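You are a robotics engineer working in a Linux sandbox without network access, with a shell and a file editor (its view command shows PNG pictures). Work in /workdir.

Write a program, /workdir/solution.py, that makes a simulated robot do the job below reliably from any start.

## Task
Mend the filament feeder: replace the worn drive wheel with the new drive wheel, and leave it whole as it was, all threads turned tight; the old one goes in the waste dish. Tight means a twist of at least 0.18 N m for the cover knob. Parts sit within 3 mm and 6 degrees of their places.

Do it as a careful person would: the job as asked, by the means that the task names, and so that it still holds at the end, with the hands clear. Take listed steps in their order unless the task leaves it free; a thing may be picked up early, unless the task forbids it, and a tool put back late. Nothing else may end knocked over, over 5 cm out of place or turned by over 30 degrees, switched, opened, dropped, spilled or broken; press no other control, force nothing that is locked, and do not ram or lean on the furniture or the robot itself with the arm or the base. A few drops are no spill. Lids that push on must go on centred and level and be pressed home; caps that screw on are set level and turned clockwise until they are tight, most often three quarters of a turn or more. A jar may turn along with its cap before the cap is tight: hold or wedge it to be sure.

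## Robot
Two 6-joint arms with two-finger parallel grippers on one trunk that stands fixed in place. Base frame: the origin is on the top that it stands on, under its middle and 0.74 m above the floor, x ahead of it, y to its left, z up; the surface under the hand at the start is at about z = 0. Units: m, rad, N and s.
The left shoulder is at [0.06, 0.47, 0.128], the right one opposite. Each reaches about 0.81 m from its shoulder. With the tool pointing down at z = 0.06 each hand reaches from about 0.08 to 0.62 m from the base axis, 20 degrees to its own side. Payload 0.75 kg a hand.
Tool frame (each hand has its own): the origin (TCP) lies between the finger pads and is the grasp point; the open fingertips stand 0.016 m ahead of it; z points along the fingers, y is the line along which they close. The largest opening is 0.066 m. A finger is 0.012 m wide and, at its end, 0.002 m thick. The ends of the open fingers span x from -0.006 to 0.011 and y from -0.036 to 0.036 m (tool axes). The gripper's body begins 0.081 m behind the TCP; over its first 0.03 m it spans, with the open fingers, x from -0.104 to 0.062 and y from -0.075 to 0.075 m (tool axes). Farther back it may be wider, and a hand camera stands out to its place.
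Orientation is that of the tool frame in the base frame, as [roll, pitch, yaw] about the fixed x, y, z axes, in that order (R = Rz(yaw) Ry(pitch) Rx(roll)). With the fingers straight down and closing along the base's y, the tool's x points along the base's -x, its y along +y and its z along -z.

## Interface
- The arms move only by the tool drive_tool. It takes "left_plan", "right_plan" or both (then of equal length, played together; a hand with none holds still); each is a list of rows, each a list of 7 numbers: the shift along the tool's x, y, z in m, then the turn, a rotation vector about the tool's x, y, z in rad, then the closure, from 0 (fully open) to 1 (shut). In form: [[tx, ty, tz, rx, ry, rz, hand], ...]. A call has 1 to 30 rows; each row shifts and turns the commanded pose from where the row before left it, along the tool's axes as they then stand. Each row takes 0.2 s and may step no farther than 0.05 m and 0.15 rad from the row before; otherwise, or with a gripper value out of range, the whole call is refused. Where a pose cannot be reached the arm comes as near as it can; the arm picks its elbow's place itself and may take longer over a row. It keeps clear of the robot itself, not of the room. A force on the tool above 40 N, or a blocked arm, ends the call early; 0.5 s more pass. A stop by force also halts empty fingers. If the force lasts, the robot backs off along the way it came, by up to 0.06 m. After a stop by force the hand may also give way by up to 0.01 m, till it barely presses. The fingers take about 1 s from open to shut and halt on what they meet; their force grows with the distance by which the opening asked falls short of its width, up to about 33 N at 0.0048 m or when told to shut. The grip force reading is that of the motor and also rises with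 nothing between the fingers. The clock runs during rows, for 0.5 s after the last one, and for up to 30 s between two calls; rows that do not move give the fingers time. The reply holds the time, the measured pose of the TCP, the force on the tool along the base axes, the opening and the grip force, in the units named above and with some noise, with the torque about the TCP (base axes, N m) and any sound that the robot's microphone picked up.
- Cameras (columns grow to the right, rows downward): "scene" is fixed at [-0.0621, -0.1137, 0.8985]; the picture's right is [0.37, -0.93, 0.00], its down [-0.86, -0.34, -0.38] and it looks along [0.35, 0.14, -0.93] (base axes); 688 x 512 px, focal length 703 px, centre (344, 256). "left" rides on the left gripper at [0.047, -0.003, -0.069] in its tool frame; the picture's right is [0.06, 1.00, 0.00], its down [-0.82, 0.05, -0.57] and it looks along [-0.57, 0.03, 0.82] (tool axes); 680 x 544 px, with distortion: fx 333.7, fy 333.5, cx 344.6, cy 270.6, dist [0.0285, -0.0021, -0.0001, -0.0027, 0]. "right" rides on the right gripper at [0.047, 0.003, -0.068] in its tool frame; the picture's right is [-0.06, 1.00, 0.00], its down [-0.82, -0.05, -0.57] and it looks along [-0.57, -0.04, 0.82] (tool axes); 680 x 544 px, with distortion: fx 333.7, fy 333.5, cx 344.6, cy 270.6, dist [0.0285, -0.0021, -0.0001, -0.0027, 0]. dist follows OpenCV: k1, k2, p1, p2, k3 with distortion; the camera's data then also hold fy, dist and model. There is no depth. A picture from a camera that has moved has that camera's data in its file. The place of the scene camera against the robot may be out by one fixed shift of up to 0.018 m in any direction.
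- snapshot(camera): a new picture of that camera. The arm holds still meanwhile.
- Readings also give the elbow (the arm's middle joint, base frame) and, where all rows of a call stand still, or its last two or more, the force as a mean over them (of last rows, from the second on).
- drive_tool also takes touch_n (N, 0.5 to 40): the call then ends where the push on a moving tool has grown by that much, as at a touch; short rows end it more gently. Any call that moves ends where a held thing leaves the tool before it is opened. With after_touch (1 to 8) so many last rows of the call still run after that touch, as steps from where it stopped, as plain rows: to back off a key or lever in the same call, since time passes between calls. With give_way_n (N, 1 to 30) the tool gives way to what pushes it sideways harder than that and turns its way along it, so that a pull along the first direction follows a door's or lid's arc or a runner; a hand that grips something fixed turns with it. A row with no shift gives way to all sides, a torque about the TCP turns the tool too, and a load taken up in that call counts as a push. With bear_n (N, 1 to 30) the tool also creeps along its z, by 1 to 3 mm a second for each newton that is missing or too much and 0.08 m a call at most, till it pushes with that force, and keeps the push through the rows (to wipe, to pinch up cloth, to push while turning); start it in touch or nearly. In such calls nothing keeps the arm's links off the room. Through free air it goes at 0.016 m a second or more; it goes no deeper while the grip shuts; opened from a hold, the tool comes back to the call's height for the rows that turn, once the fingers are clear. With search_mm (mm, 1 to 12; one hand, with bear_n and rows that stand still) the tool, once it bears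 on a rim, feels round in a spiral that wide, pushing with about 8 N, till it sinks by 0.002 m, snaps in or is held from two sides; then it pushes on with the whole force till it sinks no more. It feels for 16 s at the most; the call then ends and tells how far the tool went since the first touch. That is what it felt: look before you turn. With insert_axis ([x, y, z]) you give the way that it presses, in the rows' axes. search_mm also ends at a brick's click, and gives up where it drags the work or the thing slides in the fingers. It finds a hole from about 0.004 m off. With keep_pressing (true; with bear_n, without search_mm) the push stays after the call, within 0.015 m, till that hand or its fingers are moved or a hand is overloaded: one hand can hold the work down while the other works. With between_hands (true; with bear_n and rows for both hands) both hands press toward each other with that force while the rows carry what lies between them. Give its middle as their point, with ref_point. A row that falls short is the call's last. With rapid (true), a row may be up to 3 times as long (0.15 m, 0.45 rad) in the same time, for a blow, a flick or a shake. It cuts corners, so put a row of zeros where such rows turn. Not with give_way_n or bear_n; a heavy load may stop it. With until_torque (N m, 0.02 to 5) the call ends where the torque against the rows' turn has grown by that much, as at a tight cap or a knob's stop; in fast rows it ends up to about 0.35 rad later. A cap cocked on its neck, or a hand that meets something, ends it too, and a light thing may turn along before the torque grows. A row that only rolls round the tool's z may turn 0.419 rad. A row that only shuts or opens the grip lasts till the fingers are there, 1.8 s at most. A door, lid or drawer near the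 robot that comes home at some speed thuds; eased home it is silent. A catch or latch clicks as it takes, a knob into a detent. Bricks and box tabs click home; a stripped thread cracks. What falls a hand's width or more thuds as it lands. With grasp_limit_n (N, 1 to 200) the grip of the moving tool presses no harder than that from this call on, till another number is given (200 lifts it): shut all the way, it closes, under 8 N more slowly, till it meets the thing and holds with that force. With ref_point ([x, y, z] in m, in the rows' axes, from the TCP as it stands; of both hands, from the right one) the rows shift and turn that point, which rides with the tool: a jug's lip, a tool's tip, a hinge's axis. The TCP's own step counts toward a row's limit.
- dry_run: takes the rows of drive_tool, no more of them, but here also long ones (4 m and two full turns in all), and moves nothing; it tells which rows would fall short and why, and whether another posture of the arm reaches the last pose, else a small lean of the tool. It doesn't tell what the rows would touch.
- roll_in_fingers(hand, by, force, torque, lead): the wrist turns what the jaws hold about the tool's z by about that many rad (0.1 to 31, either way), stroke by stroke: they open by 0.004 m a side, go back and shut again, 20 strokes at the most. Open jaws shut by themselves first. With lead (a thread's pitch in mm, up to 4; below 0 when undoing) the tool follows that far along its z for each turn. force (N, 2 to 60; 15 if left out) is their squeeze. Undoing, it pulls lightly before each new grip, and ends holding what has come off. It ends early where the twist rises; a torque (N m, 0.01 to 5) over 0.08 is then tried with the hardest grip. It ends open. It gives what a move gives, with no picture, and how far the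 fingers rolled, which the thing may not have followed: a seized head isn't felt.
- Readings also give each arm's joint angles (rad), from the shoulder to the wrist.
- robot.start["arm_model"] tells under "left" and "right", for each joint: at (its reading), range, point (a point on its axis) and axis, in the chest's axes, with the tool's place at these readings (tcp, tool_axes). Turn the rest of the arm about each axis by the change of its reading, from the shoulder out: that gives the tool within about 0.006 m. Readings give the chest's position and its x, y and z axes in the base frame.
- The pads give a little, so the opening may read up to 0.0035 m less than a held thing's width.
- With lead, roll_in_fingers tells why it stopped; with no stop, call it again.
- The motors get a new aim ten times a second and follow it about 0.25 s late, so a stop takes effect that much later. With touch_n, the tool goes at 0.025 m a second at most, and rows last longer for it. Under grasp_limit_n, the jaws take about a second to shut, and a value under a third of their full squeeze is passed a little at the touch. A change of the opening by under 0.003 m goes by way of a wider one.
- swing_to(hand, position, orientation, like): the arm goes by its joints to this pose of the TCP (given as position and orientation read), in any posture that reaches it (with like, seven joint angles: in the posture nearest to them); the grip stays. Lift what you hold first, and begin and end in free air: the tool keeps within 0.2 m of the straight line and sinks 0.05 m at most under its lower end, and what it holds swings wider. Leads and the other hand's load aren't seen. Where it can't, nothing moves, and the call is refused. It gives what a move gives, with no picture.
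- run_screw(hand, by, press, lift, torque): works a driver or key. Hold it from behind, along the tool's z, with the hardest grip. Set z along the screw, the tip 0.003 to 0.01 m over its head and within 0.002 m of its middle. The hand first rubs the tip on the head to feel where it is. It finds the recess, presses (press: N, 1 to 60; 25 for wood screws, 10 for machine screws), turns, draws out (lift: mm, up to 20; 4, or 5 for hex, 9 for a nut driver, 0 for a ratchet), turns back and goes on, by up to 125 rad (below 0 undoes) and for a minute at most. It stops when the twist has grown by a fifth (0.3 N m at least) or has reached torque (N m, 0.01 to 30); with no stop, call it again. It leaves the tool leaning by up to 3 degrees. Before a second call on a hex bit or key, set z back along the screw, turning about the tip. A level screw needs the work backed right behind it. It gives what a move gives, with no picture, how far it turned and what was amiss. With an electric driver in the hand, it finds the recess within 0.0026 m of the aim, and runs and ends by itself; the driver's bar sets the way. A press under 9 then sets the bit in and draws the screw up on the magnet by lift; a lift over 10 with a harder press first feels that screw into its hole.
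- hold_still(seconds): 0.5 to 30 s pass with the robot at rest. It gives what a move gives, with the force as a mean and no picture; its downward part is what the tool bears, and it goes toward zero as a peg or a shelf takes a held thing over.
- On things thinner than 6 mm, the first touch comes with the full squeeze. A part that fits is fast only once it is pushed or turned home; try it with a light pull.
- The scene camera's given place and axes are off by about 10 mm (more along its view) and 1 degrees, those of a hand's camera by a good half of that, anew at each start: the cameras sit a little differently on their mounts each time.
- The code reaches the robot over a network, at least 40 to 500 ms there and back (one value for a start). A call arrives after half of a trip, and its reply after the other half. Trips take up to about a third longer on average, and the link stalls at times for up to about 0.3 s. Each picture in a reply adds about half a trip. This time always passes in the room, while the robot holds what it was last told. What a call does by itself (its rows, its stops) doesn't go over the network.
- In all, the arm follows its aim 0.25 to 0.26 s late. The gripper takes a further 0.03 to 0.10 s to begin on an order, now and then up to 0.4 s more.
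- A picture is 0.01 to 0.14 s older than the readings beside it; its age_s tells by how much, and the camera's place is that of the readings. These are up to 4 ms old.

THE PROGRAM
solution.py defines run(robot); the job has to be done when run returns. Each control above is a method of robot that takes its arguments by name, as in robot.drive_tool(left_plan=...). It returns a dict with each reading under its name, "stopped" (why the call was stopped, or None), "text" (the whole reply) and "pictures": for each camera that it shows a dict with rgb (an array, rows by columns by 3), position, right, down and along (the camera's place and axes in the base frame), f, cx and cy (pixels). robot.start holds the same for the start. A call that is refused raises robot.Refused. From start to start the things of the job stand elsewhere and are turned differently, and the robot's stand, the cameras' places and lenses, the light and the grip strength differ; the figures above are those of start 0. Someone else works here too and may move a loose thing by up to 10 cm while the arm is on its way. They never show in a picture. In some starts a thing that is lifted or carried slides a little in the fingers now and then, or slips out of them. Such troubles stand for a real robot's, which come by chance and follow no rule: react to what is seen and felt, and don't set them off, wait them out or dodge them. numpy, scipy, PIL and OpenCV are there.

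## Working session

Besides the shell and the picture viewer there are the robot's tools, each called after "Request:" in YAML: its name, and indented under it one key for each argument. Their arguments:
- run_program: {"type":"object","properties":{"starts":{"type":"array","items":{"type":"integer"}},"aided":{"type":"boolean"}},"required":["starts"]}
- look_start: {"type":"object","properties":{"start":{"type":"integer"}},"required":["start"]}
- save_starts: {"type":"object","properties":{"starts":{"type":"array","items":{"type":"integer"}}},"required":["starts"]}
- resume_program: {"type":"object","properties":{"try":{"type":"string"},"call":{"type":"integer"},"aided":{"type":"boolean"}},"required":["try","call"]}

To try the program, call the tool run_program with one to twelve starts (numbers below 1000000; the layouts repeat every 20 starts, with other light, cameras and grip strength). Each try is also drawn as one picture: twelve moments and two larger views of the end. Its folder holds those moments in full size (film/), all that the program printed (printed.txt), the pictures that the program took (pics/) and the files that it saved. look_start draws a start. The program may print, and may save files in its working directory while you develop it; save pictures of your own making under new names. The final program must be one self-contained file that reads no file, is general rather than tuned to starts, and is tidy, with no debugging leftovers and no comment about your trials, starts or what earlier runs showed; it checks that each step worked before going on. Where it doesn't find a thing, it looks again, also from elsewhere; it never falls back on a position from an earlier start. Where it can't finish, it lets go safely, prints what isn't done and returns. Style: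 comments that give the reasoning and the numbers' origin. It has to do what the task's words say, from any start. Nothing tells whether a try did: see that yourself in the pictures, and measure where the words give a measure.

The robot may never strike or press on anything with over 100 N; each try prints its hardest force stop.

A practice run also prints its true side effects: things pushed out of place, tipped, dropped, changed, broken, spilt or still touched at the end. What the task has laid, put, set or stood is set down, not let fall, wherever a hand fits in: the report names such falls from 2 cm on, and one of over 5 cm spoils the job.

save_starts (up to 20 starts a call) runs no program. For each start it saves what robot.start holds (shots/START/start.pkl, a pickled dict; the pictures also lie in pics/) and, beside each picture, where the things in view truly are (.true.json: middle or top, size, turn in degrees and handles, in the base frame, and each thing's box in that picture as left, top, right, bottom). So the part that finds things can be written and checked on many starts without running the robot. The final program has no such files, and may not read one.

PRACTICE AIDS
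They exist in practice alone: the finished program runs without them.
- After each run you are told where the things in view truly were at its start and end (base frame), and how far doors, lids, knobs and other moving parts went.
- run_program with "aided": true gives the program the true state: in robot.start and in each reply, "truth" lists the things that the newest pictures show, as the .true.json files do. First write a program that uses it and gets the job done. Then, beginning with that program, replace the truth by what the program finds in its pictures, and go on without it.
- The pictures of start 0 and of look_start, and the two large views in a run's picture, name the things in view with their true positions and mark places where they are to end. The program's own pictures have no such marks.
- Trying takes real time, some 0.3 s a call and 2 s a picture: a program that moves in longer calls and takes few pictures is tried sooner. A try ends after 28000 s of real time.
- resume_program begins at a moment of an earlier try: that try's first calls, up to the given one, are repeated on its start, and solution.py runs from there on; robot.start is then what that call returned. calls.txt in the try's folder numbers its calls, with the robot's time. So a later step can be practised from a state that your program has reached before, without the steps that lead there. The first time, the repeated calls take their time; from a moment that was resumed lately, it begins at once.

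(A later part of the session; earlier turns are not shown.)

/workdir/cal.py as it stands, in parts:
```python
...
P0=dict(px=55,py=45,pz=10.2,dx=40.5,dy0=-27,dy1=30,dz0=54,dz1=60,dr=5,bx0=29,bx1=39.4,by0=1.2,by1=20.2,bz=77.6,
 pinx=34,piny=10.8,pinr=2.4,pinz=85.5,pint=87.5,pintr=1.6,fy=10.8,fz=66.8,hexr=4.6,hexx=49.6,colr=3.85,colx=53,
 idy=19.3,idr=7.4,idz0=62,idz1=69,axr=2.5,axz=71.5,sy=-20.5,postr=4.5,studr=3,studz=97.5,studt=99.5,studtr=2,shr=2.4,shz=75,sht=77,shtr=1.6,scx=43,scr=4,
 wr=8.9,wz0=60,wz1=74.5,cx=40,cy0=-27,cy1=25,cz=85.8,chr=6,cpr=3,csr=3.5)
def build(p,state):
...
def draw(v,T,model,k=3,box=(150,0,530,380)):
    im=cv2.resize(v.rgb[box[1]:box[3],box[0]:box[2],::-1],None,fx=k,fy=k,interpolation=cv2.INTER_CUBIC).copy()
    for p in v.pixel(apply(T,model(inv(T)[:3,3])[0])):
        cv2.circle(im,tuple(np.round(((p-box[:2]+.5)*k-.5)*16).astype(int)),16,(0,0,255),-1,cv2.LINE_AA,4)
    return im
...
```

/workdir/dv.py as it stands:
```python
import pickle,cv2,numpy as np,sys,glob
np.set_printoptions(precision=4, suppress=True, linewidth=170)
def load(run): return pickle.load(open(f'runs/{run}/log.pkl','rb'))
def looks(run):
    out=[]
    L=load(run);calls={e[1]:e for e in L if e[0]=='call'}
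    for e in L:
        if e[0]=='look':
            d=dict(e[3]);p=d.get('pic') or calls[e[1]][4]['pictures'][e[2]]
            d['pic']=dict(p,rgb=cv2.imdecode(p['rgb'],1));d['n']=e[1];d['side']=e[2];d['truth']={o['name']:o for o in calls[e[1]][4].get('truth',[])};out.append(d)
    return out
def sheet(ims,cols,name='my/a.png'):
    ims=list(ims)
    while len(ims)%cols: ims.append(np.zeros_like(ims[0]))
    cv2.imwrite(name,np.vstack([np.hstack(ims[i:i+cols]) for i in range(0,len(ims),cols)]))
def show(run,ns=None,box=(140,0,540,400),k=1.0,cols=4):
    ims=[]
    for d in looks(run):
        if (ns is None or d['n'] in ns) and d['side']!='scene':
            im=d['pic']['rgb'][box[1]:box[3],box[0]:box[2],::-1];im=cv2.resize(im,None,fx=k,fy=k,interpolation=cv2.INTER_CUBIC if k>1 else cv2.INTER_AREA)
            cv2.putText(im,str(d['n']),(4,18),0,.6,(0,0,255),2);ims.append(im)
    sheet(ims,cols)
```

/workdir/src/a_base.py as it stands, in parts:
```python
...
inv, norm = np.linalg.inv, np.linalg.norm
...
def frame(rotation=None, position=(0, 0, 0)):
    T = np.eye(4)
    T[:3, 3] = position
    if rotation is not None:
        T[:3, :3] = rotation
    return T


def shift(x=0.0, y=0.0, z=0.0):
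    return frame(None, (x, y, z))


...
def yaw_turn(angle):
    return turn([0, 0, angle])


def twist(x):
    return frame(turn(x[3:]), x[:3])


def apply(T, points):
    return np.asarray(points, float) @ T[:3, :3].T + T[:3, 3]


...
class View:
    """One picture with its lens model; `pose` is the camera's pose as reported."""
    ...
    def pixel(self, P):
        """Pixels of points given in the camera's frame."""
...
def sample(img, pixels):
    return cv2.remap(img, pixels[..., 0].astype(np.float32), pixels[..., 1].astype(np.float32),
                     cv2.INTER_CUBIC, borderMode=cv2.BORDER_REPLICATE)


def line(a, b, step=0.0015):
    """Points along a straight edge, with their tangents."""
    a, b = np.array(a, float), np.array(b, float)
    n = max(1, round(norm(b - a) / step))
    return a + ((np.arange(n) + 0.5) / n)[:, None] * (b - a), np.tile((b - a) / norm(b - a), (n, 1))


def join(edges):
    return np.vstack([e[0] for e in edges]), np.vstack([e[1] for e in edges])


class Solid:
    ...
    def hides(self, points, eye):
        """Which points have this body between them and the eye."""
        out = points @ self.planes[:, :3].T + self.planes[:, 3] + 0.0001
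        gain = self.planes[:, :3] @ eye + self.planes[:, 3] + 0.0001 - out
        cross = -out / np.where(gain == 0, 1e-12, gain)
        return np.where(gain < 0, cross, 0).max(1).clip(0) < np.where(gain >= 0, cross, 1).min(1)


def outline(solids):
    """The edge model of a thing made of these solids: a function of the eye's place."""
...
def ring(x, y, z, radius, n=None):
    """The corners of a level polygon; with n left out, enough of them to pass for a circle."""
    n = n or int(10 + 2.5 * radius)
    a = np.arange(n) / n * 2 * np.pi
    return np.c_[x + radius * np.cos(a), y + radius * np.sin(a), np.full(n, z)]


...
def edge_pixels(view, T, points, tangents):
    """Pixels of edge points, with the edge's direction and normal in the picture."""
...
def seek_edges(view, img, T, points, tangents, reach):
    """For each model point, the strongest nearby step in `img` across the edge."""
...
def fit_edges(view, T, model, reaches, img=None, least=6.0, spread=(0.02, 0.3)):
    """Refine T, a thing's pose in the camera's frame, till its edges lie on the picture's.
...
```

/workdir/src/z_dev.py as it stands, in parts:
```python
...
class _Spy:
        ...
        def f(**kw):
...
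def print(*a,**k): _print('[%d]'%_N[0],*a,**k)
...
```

View /workdir/my/a.png

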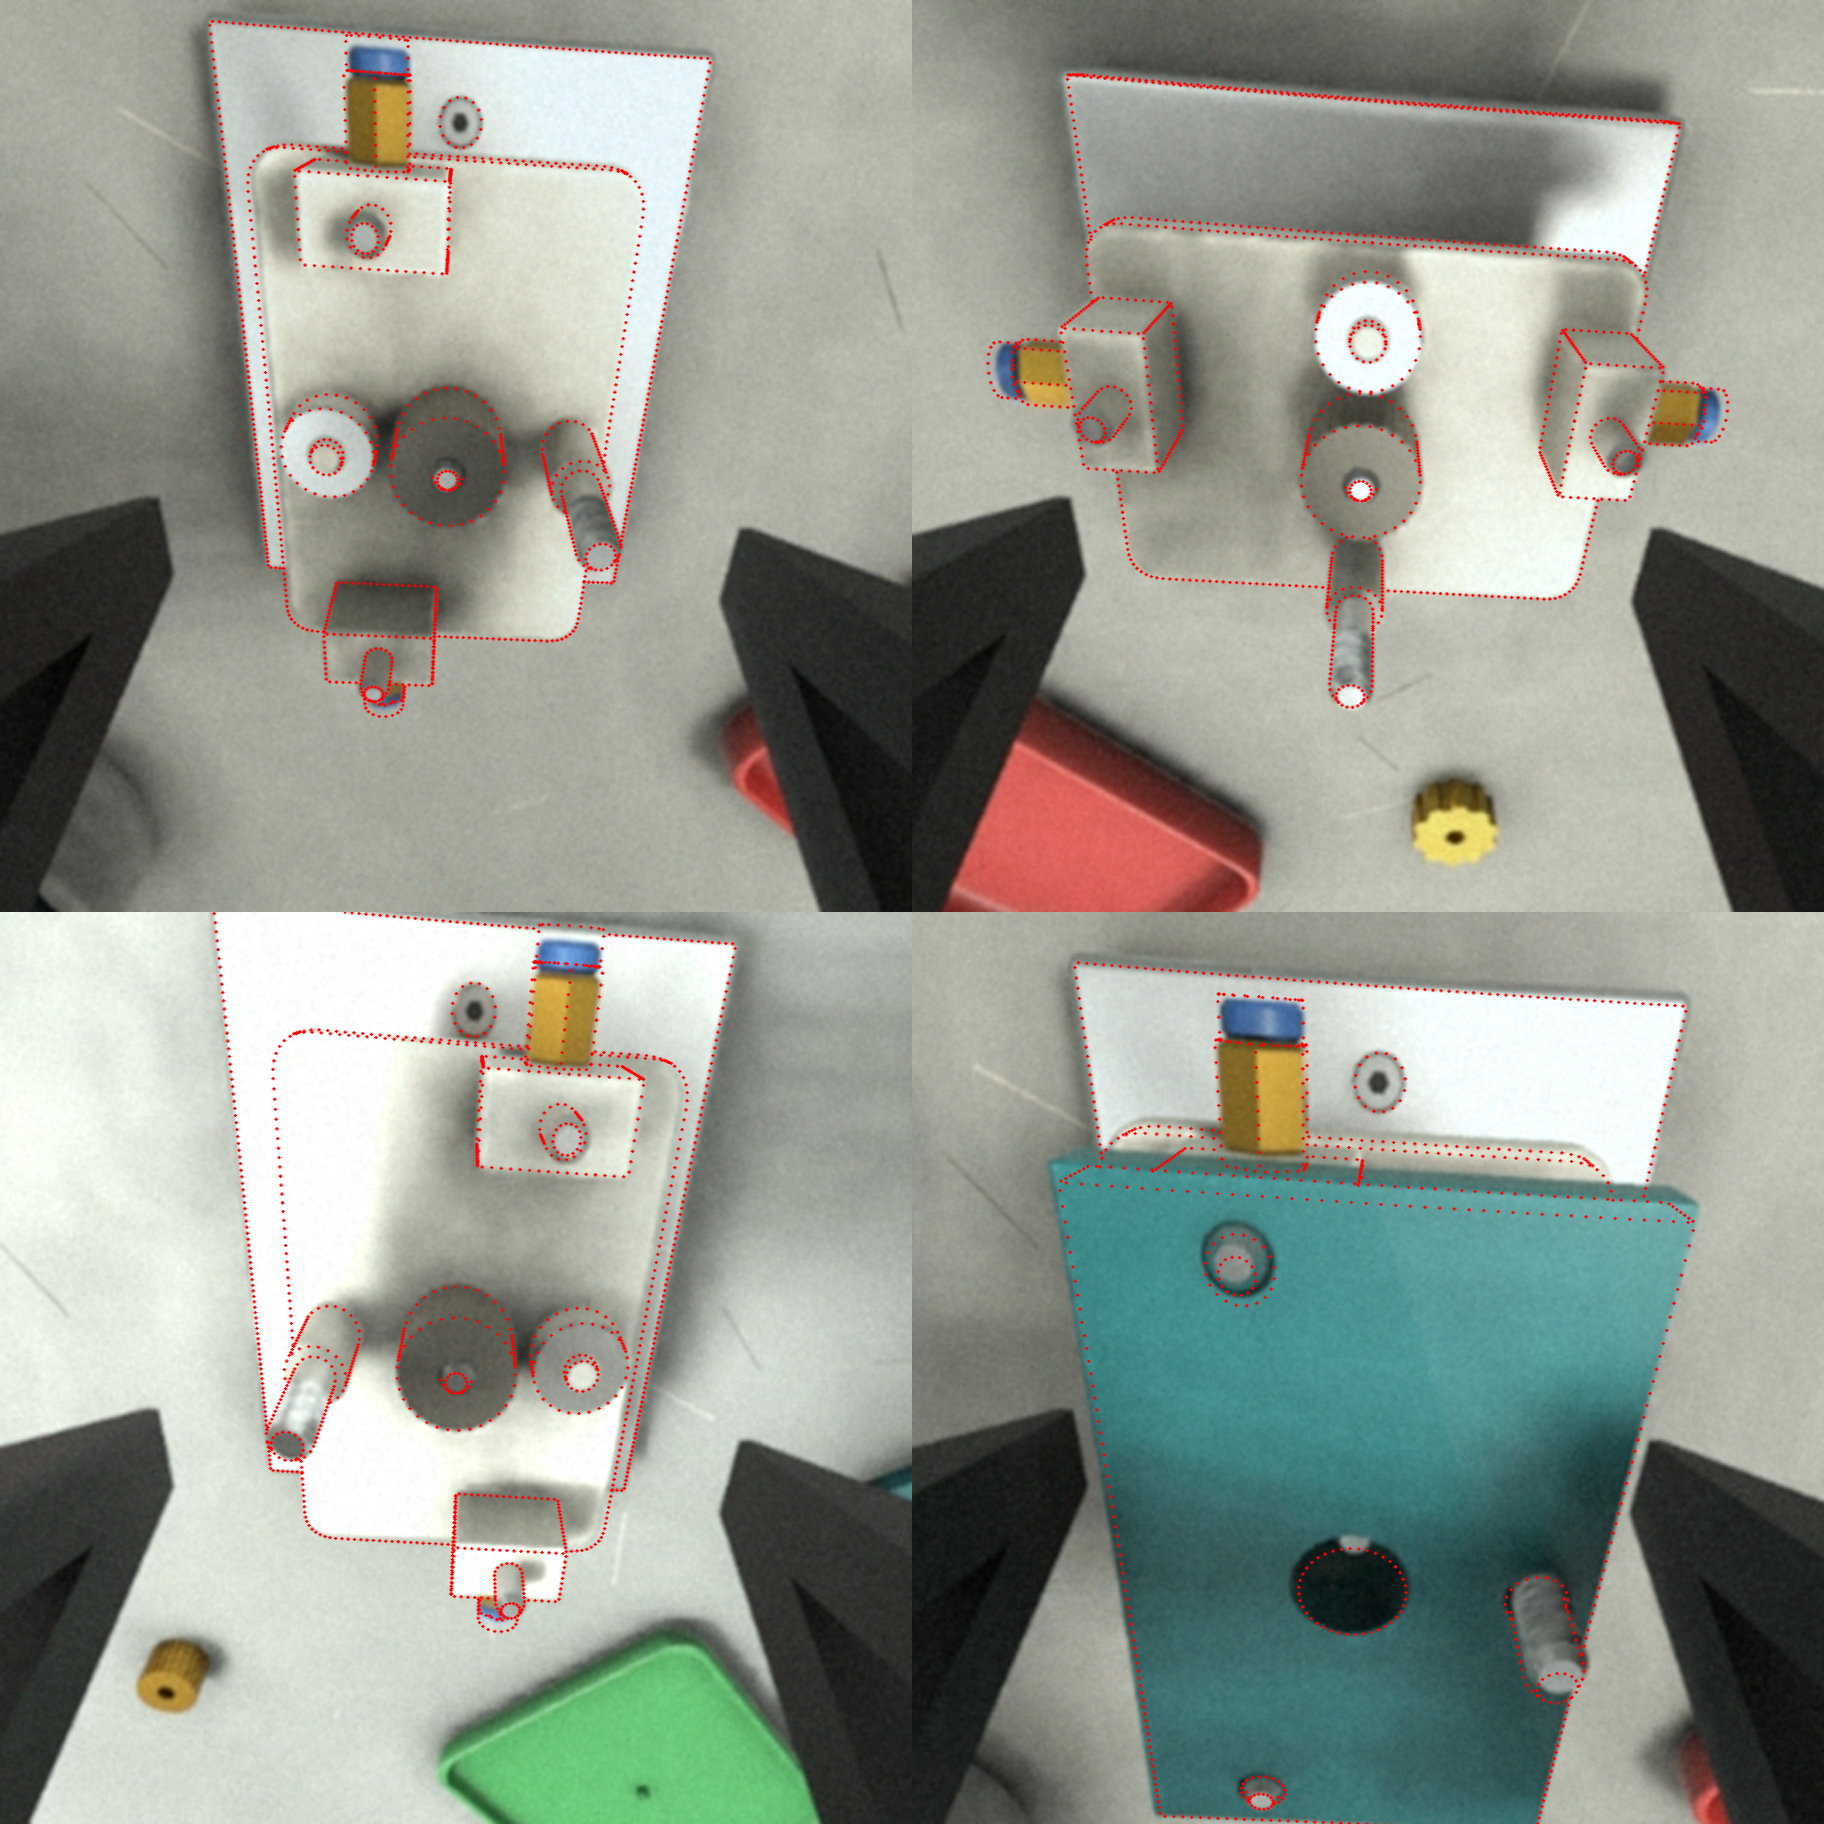

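```bash
cd /workdir; cat > cal2.py <<'E'
import cal,sys
from cal import *
class Tr(Solid):
    def __init__(s,*c,step=.0012):
        if Tr.fast: s.corners=np.vstack(c)/1000;return
        Solid0.__init__(s,*c,step=step)
        # corner pair and fraction of every sample
        d=s.corners[None]-s.points[:,None];t=np.einsum('nkj,nj->nk',d,s.tangents);off=norm(d-t[...,None]*s.tangents[:,None],axis=2)
        on=off<1e-7;s.a=np.where(on&(t<0),t,-9).argmax(1);s.b=np.where(on&(t>0),t,9).argmin(1);i=np.arange(len(t));s.f=-t[i,s.a]/(t[i,s.b]-t[i,s.a])
Solid0=Solid;cal.Solid=Tr
def calibrate(build,p,free,pics,reaches=(4,3,3,2,2,2),prior=.7):
    for reach in reaches:
        obs=[]
        for c in pics:
            Tr.fast=False;S=build(p,c['st']);eye=inv(c['T'])[:3,3];sel={};pts=[];tg=[]
            for k,so in S.items():
                fc=np.einsum('nkj,nj->nk',so.faces,eye-so.points)>0;dr=(fc[:,0]!=fc[:,1])|(fc[:,0]&so.sharp)
                dr&=~np.any([o.hides(so.points,eye) for o in S.values()],axis=0)
                if k.startswith('_'):dr&=False
                sel[k]=(so.a[dr],so.b[dr],so.f[dr][:,None]);pts.append(so.points[dr]);tg.append(so.tangents[dr])
            found,across,st=seek_edges(c['v'],c['v'].img,c['T'],np.vstack(pts),np.vstack(tg),reach)
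            at=c['v'].pixel(apply(c['T'],np.vstack(pts)));ok=(st>6)&(sample(c['v'].clear,at[None])[0]>.5)
            obs.append((sel,found,across,ok))
        Tr.fast=True
        def res(x,SS=None):
            q=dict(p);q.update({k:p[k]+x[i] for i,k in enumerate(free)});r=[]
            B={st:build(q,st) for st in {c['st'] for c in pics}}
            for i,(c,(sel,found,across,ok)) in enumerate(zip(pics,obs)):
                S=B[c['st']];P=np.vstack([S[k].corners[a]*(1-f)+S[k].corners[b]*f for k,(a,b,f) in sel.items()])
                T=c['T']@twist(x[len(free)+6*i:len(free)+6*i+6]/1000)
                r.append((((c['v'].pixel(apply(T,P))-found)*across).sum(1))[ok])
            return np.concatenate(r)
        x=np.zeros(len(free)+6*len(pics));r=res(x);J=np.array([(res(x+1e-3*e)-r)/1e-3 for e in np.eye(len(x))]).T
        pr=np.r_[np.ones(len(free))/prior**2,np.ones(6*len(pics))*1e-4]
        for k in range(6):
            e=r+J@x;w=1/(1+(e/max(.6,reach/(2+k)))**2)**2
            H=J.T@(J*w[:,None])+np.diag(pr);x=-np.linalg.solve(H,J.T@(w*r))
        p=dict(p);p.update({k:p[k]+x[i] for i,k in enumerate(free)})
        for i,c in enumerate(pics):c['T']=c['T']@twist(x[len(free)+6*i:len(free)+6*i+6]/1000)
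        print(reach,len(r),np.mean(np.abs(e)<1),np.median(np.abs(e)))
    Tr.fast=False
    sd=np.sqrt(np.diag(inv(H)))
    print(', '.join('%s=%.2f(%.2f)'%(k,p[k],sd[i]) for i,k in enumerate(free)));return p
Tr.fast=False
if __name__=='__main__':
    D={d['n']:d for d in looks('011_start0')};pics=[]
    F=frame(yaw_turn(np.radians(59.7+.6)),[.2072,.059,0])@shift(-.002,0,-.002)
    p=dict(P0,bz=78,colx=52.2,dy1=29.5,dy0=-26.6,dx=40)
    for n in(126,128,130,132,134,136):
        v=View(D[n]['pic']);m=outline(list(build(p,'w').values()))
        T,sh=fit_edges(v,inv(D[n]['pose']@D[n]['mount'])@F,m,(10,6,4,3,2));pics.append(dict(v=v,T=T,st='w'))
    free=[k for k in p if k not in('px','py','bz','cx','cy0','cy1','cz','chr','cpr','csr')]
    p=calibrate(build,p,free,pics);pickle.dump(p,open('my/feeder.pkl','wb'))
    sheet([draw(c['v'],c['T'],outline(list(build(p,'w').values())),3,(170,0,490,310)) for c in (pics[1],pics[3],pics[2],pics[5])],2)
E
time python3 cal2.py
```

```text
4 7079 0.8002542732024297 0.31946735557118644
3 7234 0.8437931987835222 0.29517152175018657
3 6932 0.8447778418926717 0.29302916117704536
2 7033 0.8822693018626475 0.2739891594318765
2 6958 0.8831560793331417 0.2744531078574316
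2 6963 0.8806548901335631 0.2737798816306241
pz=11.69(0.20), dx=40.61(0.06), dy0=-27.19(0.08), dy1=29.19(0.05), dz0=49.98(0.30), dz1=59.66(0.11), dr=3.58(0.15), bx0=28.97(0.05), bx1=39.68(0.07), by0=1.28(0.04), by1=20.11(0.05), pinx=34.19(0.07), piny=10.87(0.05), pinr=2.53(0.03), pinz=86.92(0.20), pint=88.71(0.13), pintr=1.52(0.03), fy=10.66(0.04), fz=66.74(0.13), hexr=4.56(0.04), hexx=49.61(0.07), colr=3.68(0.07), colx=51.98(0.09), idy=19.26(0.05), idr=7.34(0.03), idz0=62.59(0.30), idz1=70.34(0.15), axr=3.12(0.04), axz=70.36(0.22), sy=-20.69(0.05), postr=4.76(0.03), studr=2.93(0.03), studz=98.86(0.21), studt=99.93(0.70), studtr=1.99(0.70), shr=1.28(0.62), shz=75.97(0.70), sht=77.07(0.19), shtr=1.66(0.05), scx=42.89(0.10), scr=4.26(0.07), wr=9.18(0.03), wz0=60.17(0.22), wz1=75.12(0.12)
real	0m7.813s
user	0m8.451s
sys	0m0.204s
```

View /workdir/my/a.png

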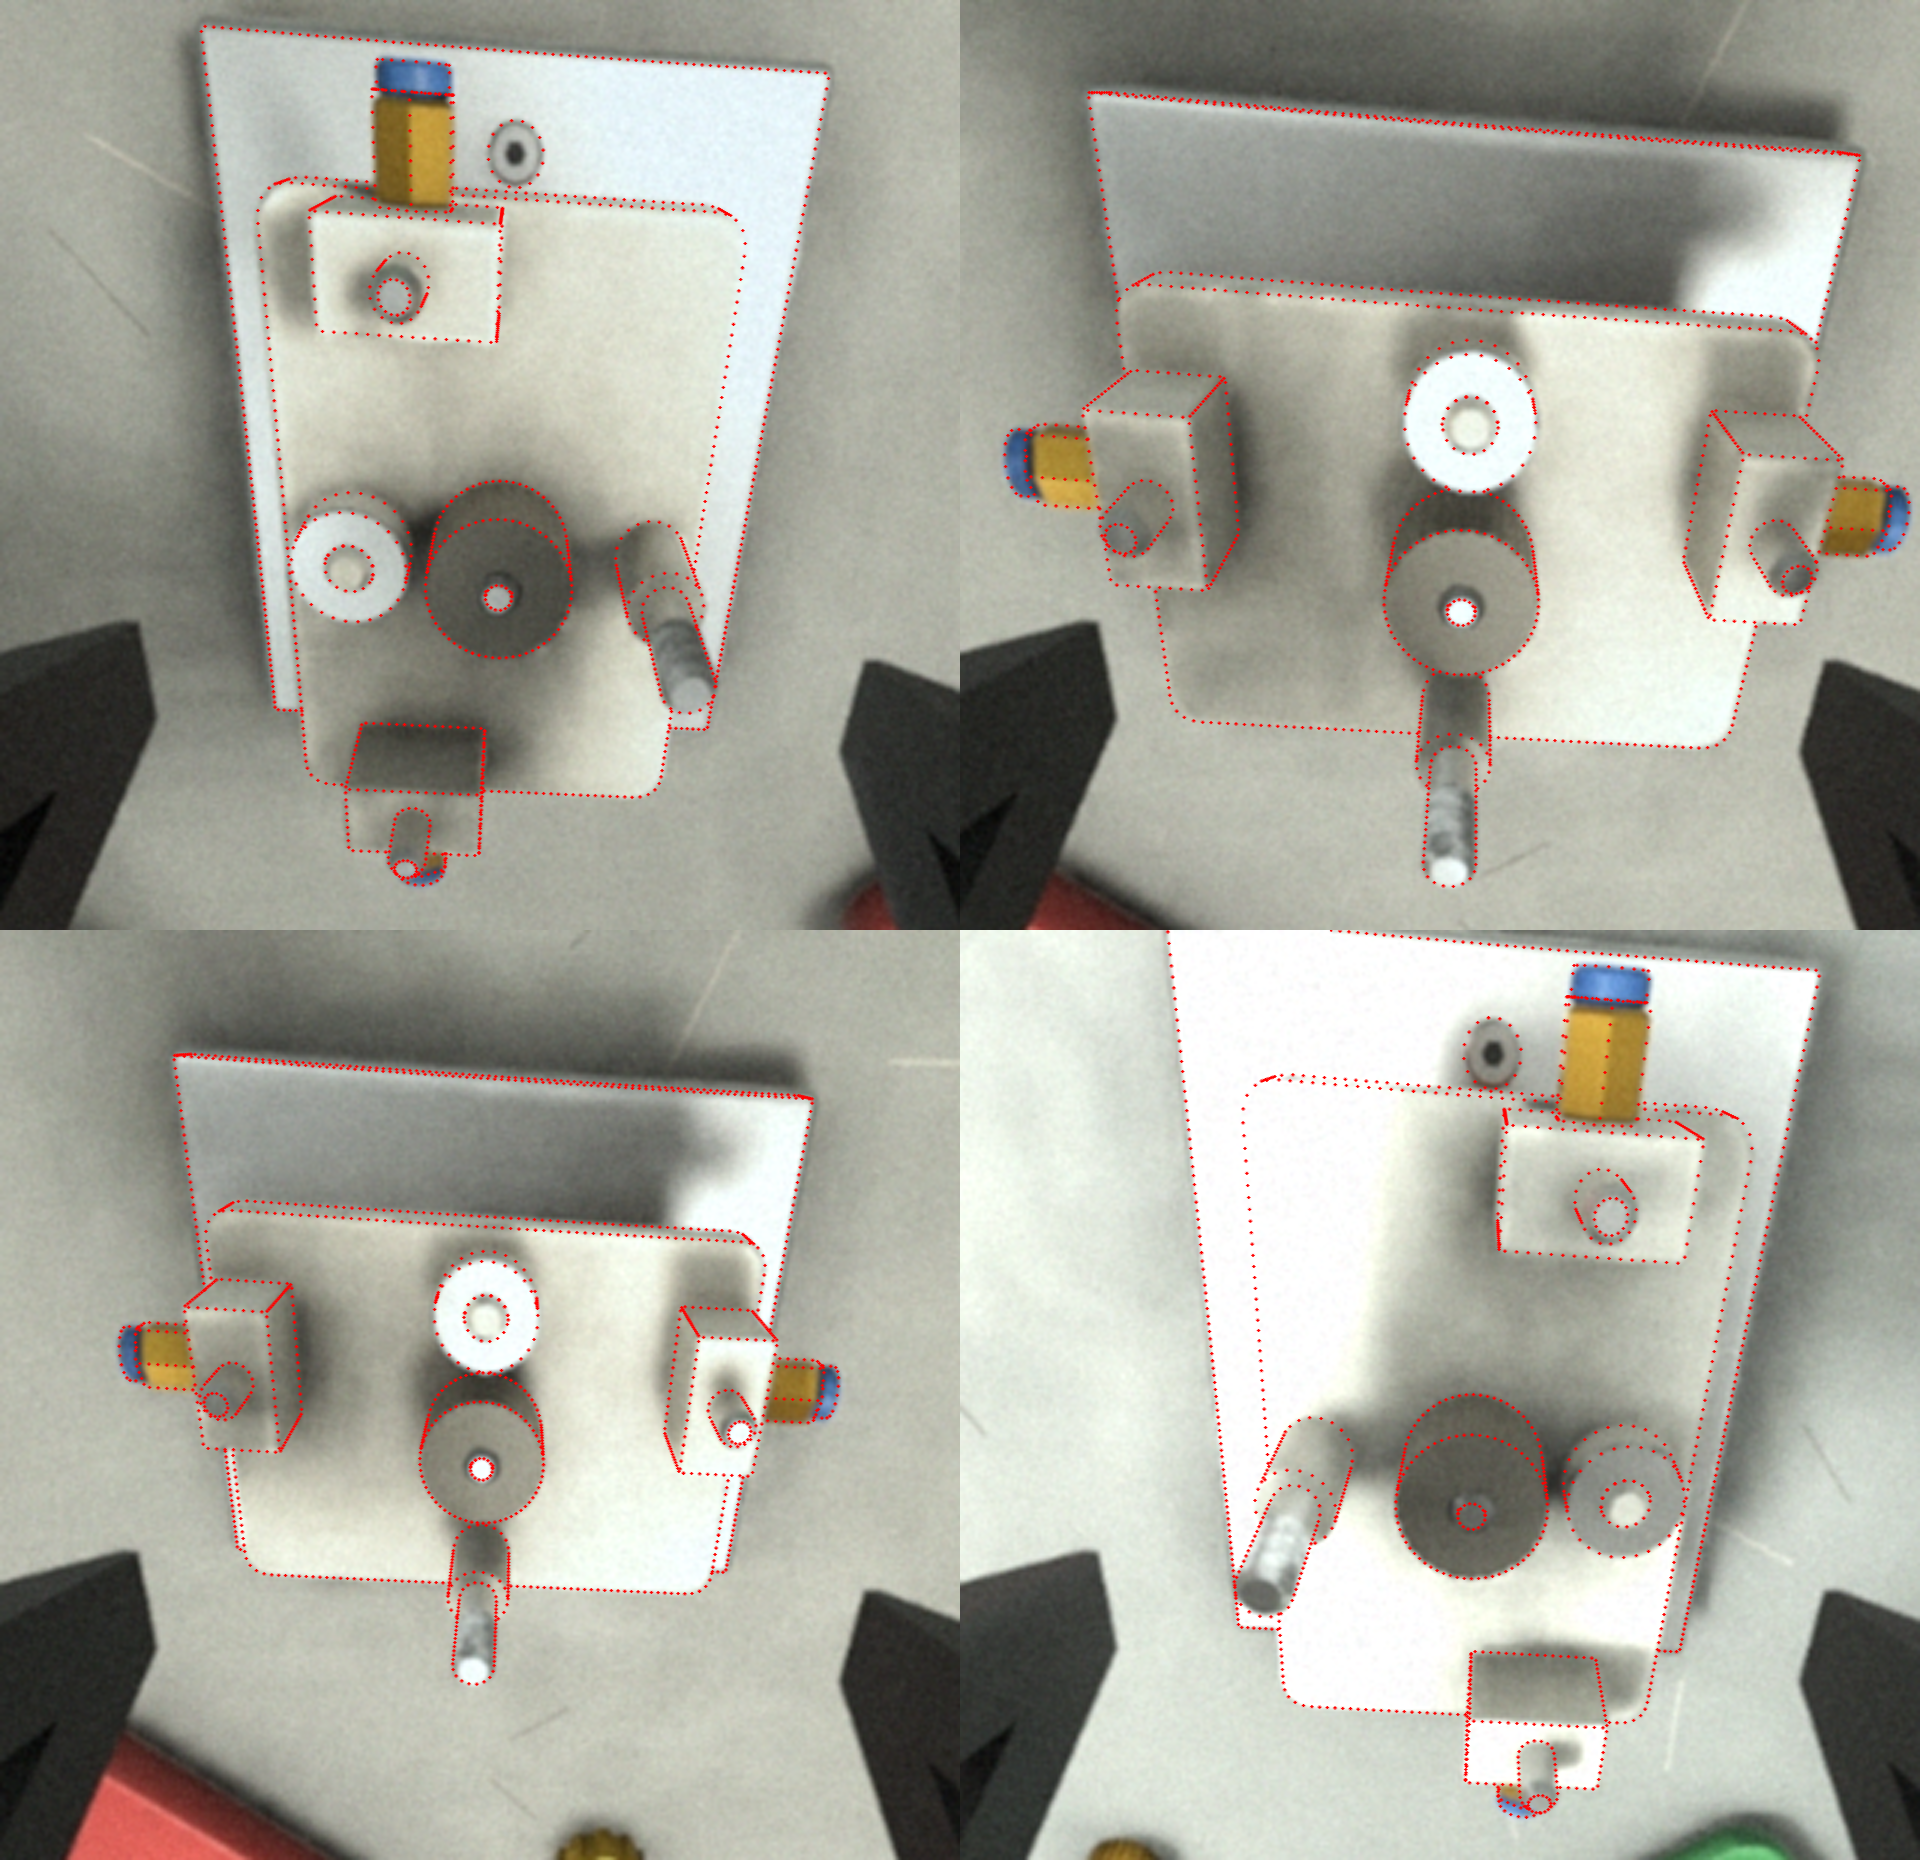

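```bash
cd /workdir; python3 -c "
from dv import *
D={d['n']:d for d in looks('011_start0')};E={d['n']:d for d in looks('009_start1')}
def c(d,x,y,r=60,k=5): return cv2.resize(d['pic']['rgb'][y-r:y+r,x-r:x+r,::-1],None,fx=k,fy=k,interpolation=cv2.INTER_CUBIC)
sheet([c(D[91],380,258),c(D[86],337,258),c(D[83],337,252),c(E[41],340,245),c(E[19],350,195),c(D[136],222,318,30,10)],3)
"; ls runs/005_start19/pics | head -30; cat runs/005_start19/printed.txt | head -20
```

```text
000_left.json
000_left.png
000_right.json
000_right.png
000_scene.json
000_scene.png
004_left.json
004_left.png
006_left.json
006_left.png
008_left.json
008_left.png
011_left.json
011_left.png
013_left.json
013_left.png
015_left.json
015_left.png
018_left.json
018_left.png
020_left.json
020_left.png
023_left.json
023_left.png
025_left.json
025_left.png
027_left.json
027_left.png
029_left.json
029_left.png
```

View /workdir/my/a.png

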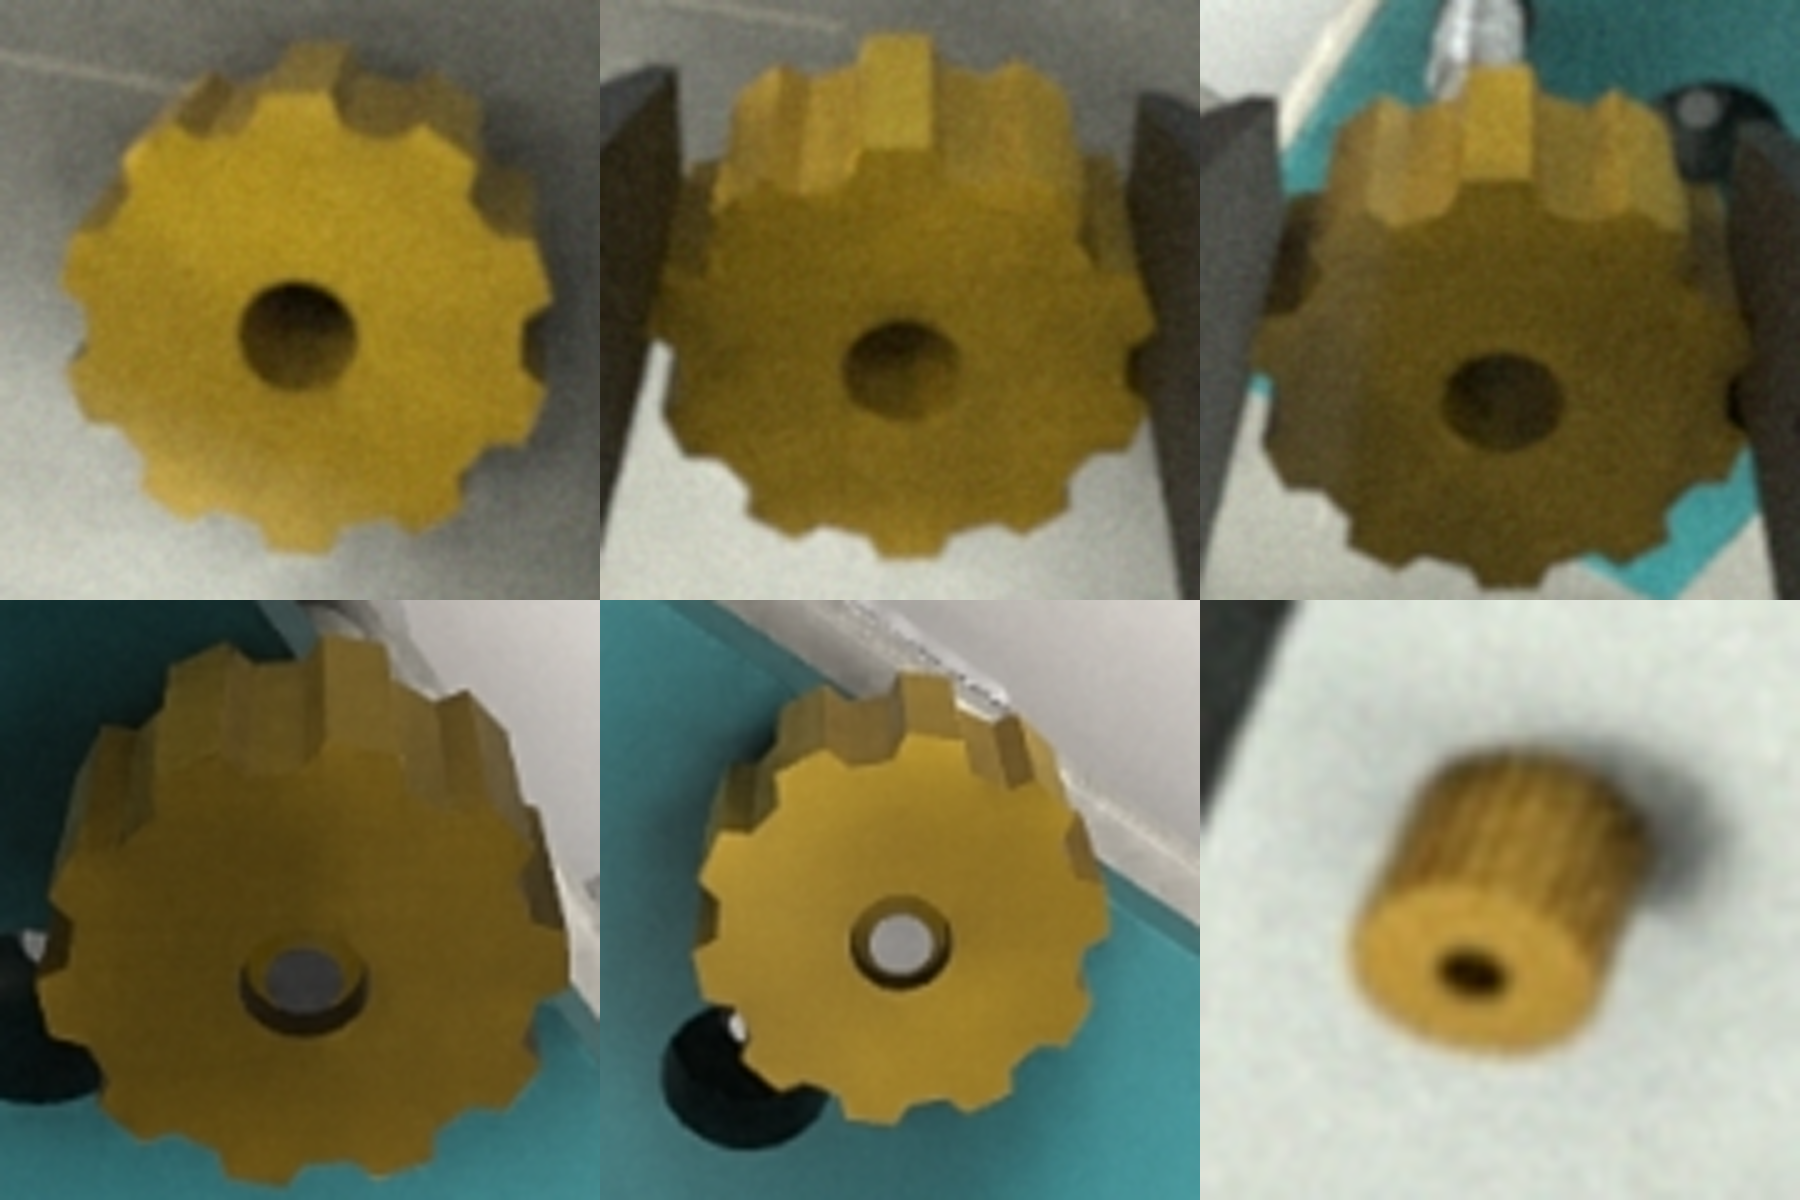

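```bash
cd /workdir; cat > cal3.py <<'E'
import cal,cal2
from cal2 import *
class Mk:
    "closed line on a surface"
    def __init__(s,c,step=.0012):
        s.corners=np.asarray(c)/1000
        if Tr.fast:return
        n=len(c);E=[line(s.corners[i],s.corners[(i+1)%n],step) for i in range(n)];s.points,s.tangents=join(E)
        s.a=np.concatenate([[i]*len(e[0]) for i,e in enumerate(E)]);s.b=(s.a+1)%n;s.f=np.concatenate([(np.arange(len(e[0]))+.5)/len(e[0]) for e in E])
        s.faces=np.tile([[0,0,1.],[0,0,1.]],(len(s.f),1,1));s.sharp=np.ones(len(s.f),bool)
    def edges(s,eye):return s.points,s.tangents
    def hides(s,p,e):return np.zeros(len(p),bool)
class Ghost(Tr):
    def edges(s,eye):return s.points[:0],s.tangents[:0]
def knob(g,x,y,z,ph=0):
    a=np.radians((np.arange(10)[:,None]*36+ph+[-g.ka2,-g.ka1,g.ka1,g.ka2]).ravel());r=np.tile([g.kr2,g.kr1,g.kr1,g.kr2],10)
    o=lambda z:np.c_[x+r*np.cos(a),y+r*np.sin(a),np.full(40,z)]
    return {'ktop':Mk(o(z+g.kh)),'kbot':Mk(o(z)),'_kcore':Ghost(ring(x,y,z-.3,g.kr1,30),ring(x,y,z+g.kh,g.kr1,30)) if 0 else Ghost(o(z+.3),o(z+g.kh)),'kbore':Mk(ring(x,y,z+g.kh,g.kb,20))}
def cover(g,z):
    S={'cover':Tr([(x,y,z) for x in(-g.cx,g.cx) for y in(g.cy0,g.cy1) for z in(z,z+g.ch)])}
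    for k,(x,y,r) in enumerate(((0,0,g.chr),(g.pinx,g.piny,g.cpr),(-g.pinx,g.piny,g.cpr),(0,g.sy,g.csr))):S['hole%d'%k]=Mk(ring(x,y,z+g.ch,r,20))
    return S
def build2(p,st):
    g=type('P',(),p)
    if st=='K':return knob(g,0,0,0)
    if st=='C':return cover(g,0)
    S=build(p,st.replace('c',''))
    S['shaft']=Tr(ring(0,0,g.dz1,2.45,16),ring(0,0,g.sht-1.8,2.45,16),ring(0,0,g.sht,g.shtr,16))
    S['stud']=Tr(ring(0,g.sy,g.bz,g.studr,16),ring(0,g.sy,g.studt-2,g.studr,16),ring(0,g.sy,g.studt,g.studtr,16))
    S['studtop']=Mk(ring(0,g.sy,g.studt,g.studtr,12));S['shafttop']=Mk(ring(0,0,g.sht,g.shtr,12))
    S['axle']=Mk(ring(0,g.idy,g.idz1,g.axr,16))
    if 'c' in st:S.update(cover(g,g.bz))
    if 'k' in st:S.update(knob(g,0,g.sy,g.bz+g.ch,g.kph))
    return S
def fingers(v):
    dark=(v.img.max(2)<.3*np.median(v.img.max(2)))&(np.ptp(v.img,axis=2)<22)
    dark=cv2.morphologyEx(dark.astype(np.uint8),cv2.MORPH_OPEN,np.ones((5,5)));n,lab=cv2.connectedComponents(dark)
    keep=np.isin(lab,[k for k in np.unique(np.r_[lab[-1],lab[300:,0],lab[300:,-1]]) if k])
    v.clear=1-cv2.dilate(keep.astype(np.uint8),np.ones((9,9))).astype(np.float32)
def search(v,T,m,span=.006,yaws=(0,),step=.001,dz=(0,)):
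    pts,tg=m(inv(T)[:3,3]);best=(-1,None);g=np.arange(-span,span+1e-6,step);off=np.array([(x,y,z) for x in g for y in g for z in dz])
    im=cv2.GaussianBlur(v.img,(0,0),1)
    for y in yaws:
        T2=T@frame(yaw_turn(y));pts,tg=m(inv(T2)[:3,3]);k=max(1,len(pts)//300);pts,tg=pts[::k],tg[::k];ac=edge_pixels(v,T2,pts,tg)[2]
        at=v.pixel(apply(T2,pts[None]+off[:,None]));s=np.minimum(norm(sample(im,at+1.5*ac)-sample(im,at-1.5*ac),axis=2),40).mean(1)
        if s.max()>best[0]:best=(s.max(),T2@shift(*off[s.argmax()]))
    return best[1]
if __name__=='__main__':
    p=pickle.load(open('my/feeder.pkl','rb'));k=.985
    for n in p:
        if n in 'pz dz0 dz1 pinz pint fz idz0 idz1 axz studz studt shz sht wz0 wz1'.split():p[n]=78+(p[n]-78)*k
        elif n not in('bz','cx','cy0','cy1','cz'):p[n]*=k
    p.update(ch=8,kr1=13.5,kr2=12.2,ka1=7.5,ka2=11,kh=13,kb=3.1,kph=0,chr=6.4,cpr=3.2,csr=3.5,studt=99.3,dr=4.5)
    D={d['n']:d for d in looks('011_start0')};E={d['n']:d for d in looks('009_start1')};pics=[]
    def add(d,st,F,**kw):
        v=View(d['pic']);fingers(v);m=outline(list(build2(p,st).values()));T=search(v,inv(d['pose']@d['mount'])@F,m,**kw)
        T,sh=fit_edges(v,T,m,(6,4,3,2));print(d['n'],st,sh);pics.append(dict(v=v,T=T,st=st))
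    F=frame(yaw_turn(np.radians(60.3)),[.2072,.059,0])@shift(-.002,0,-.002)
    for n in(126,128,130,132,134,136):add(D[n],'w',F)
    F=frame(yaw_turn(np.radians(54.6)),[.2015,.056,0])
    for n in(5,9,11,13,15):add(D[n],'wck',F,dz=(-.003,0))
    F=frame(yaw_turn(np.radians(120)),[.211,-.014,0])
    for n in(9,19,29):add(E[n],'wck',F,dz=(-.002,0,.002))
    F=frame(yaw_turn(np.radians(59.8)),[.2072,.059,0])
    for n in(99,104):add(D[n],'wc',F,dz=(-.002,0))
    free=[k for k in p if k not in('bz','cx','cz','ch','shr','shz','axz','studz')]
    p=calibrate(build2,p,free,pics);pickle.dump((p,[c['T'] for c in pics]),open('my/feeder2.pkl','wb'))
    sheet([draw(c['v'],c['T'],outline(list(build2(p,c['st']).values())),2.4,(160,0,540,380)) for c in (pics[8],pics[12],pics[13],pics[15])],2)
E
time python3 cal3.py
```

```text
126 w 0.7982385908726981
128 w 0.8122977346278317
130 w 0.8528951486697965
132 w 0.849624060150376
134 w 0.8174273858921162
136 w 0.7251223491027733Traceback (most recent call last):
  File "/workdir/cal3.py", line 61, in <module>
    for n in(5,9,11,13,15):add(D[n],'wck',F,dz=(-.003,0))
                           ~~~^^^^^^^^^^^^^^^^^^^^^^^^^^^
  File "/workdir/cal3.py", line 56, in add
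    v=View(d['pic']);fingers(v);m=outline(list(build2(p,st).values()));T=search(v,inv(d['pose']@d['mount'])@F,m,**kw)
                                               ~~~~~~^^^^^^
  File "/workdir/cal3.py", line 32, in build2
    if 'c' in st:S.update(cover(g,g.bz))
                          ~~~~~^^^^^^^^
  File "/workdir/cal3.py", line 20, in cover
    S={'cover':Tr([(x,y,z) for x in(-g.cx,g.cx) for y in(g.cy0,g.cy1) for z in(z,z+g.ch)])}
                                                                               ^
UnboundLocalError: cannot access local variable 'z' where it is not associated with a value

real	0m3.299s
user	0m2.991s
sys	0m0.268s
```

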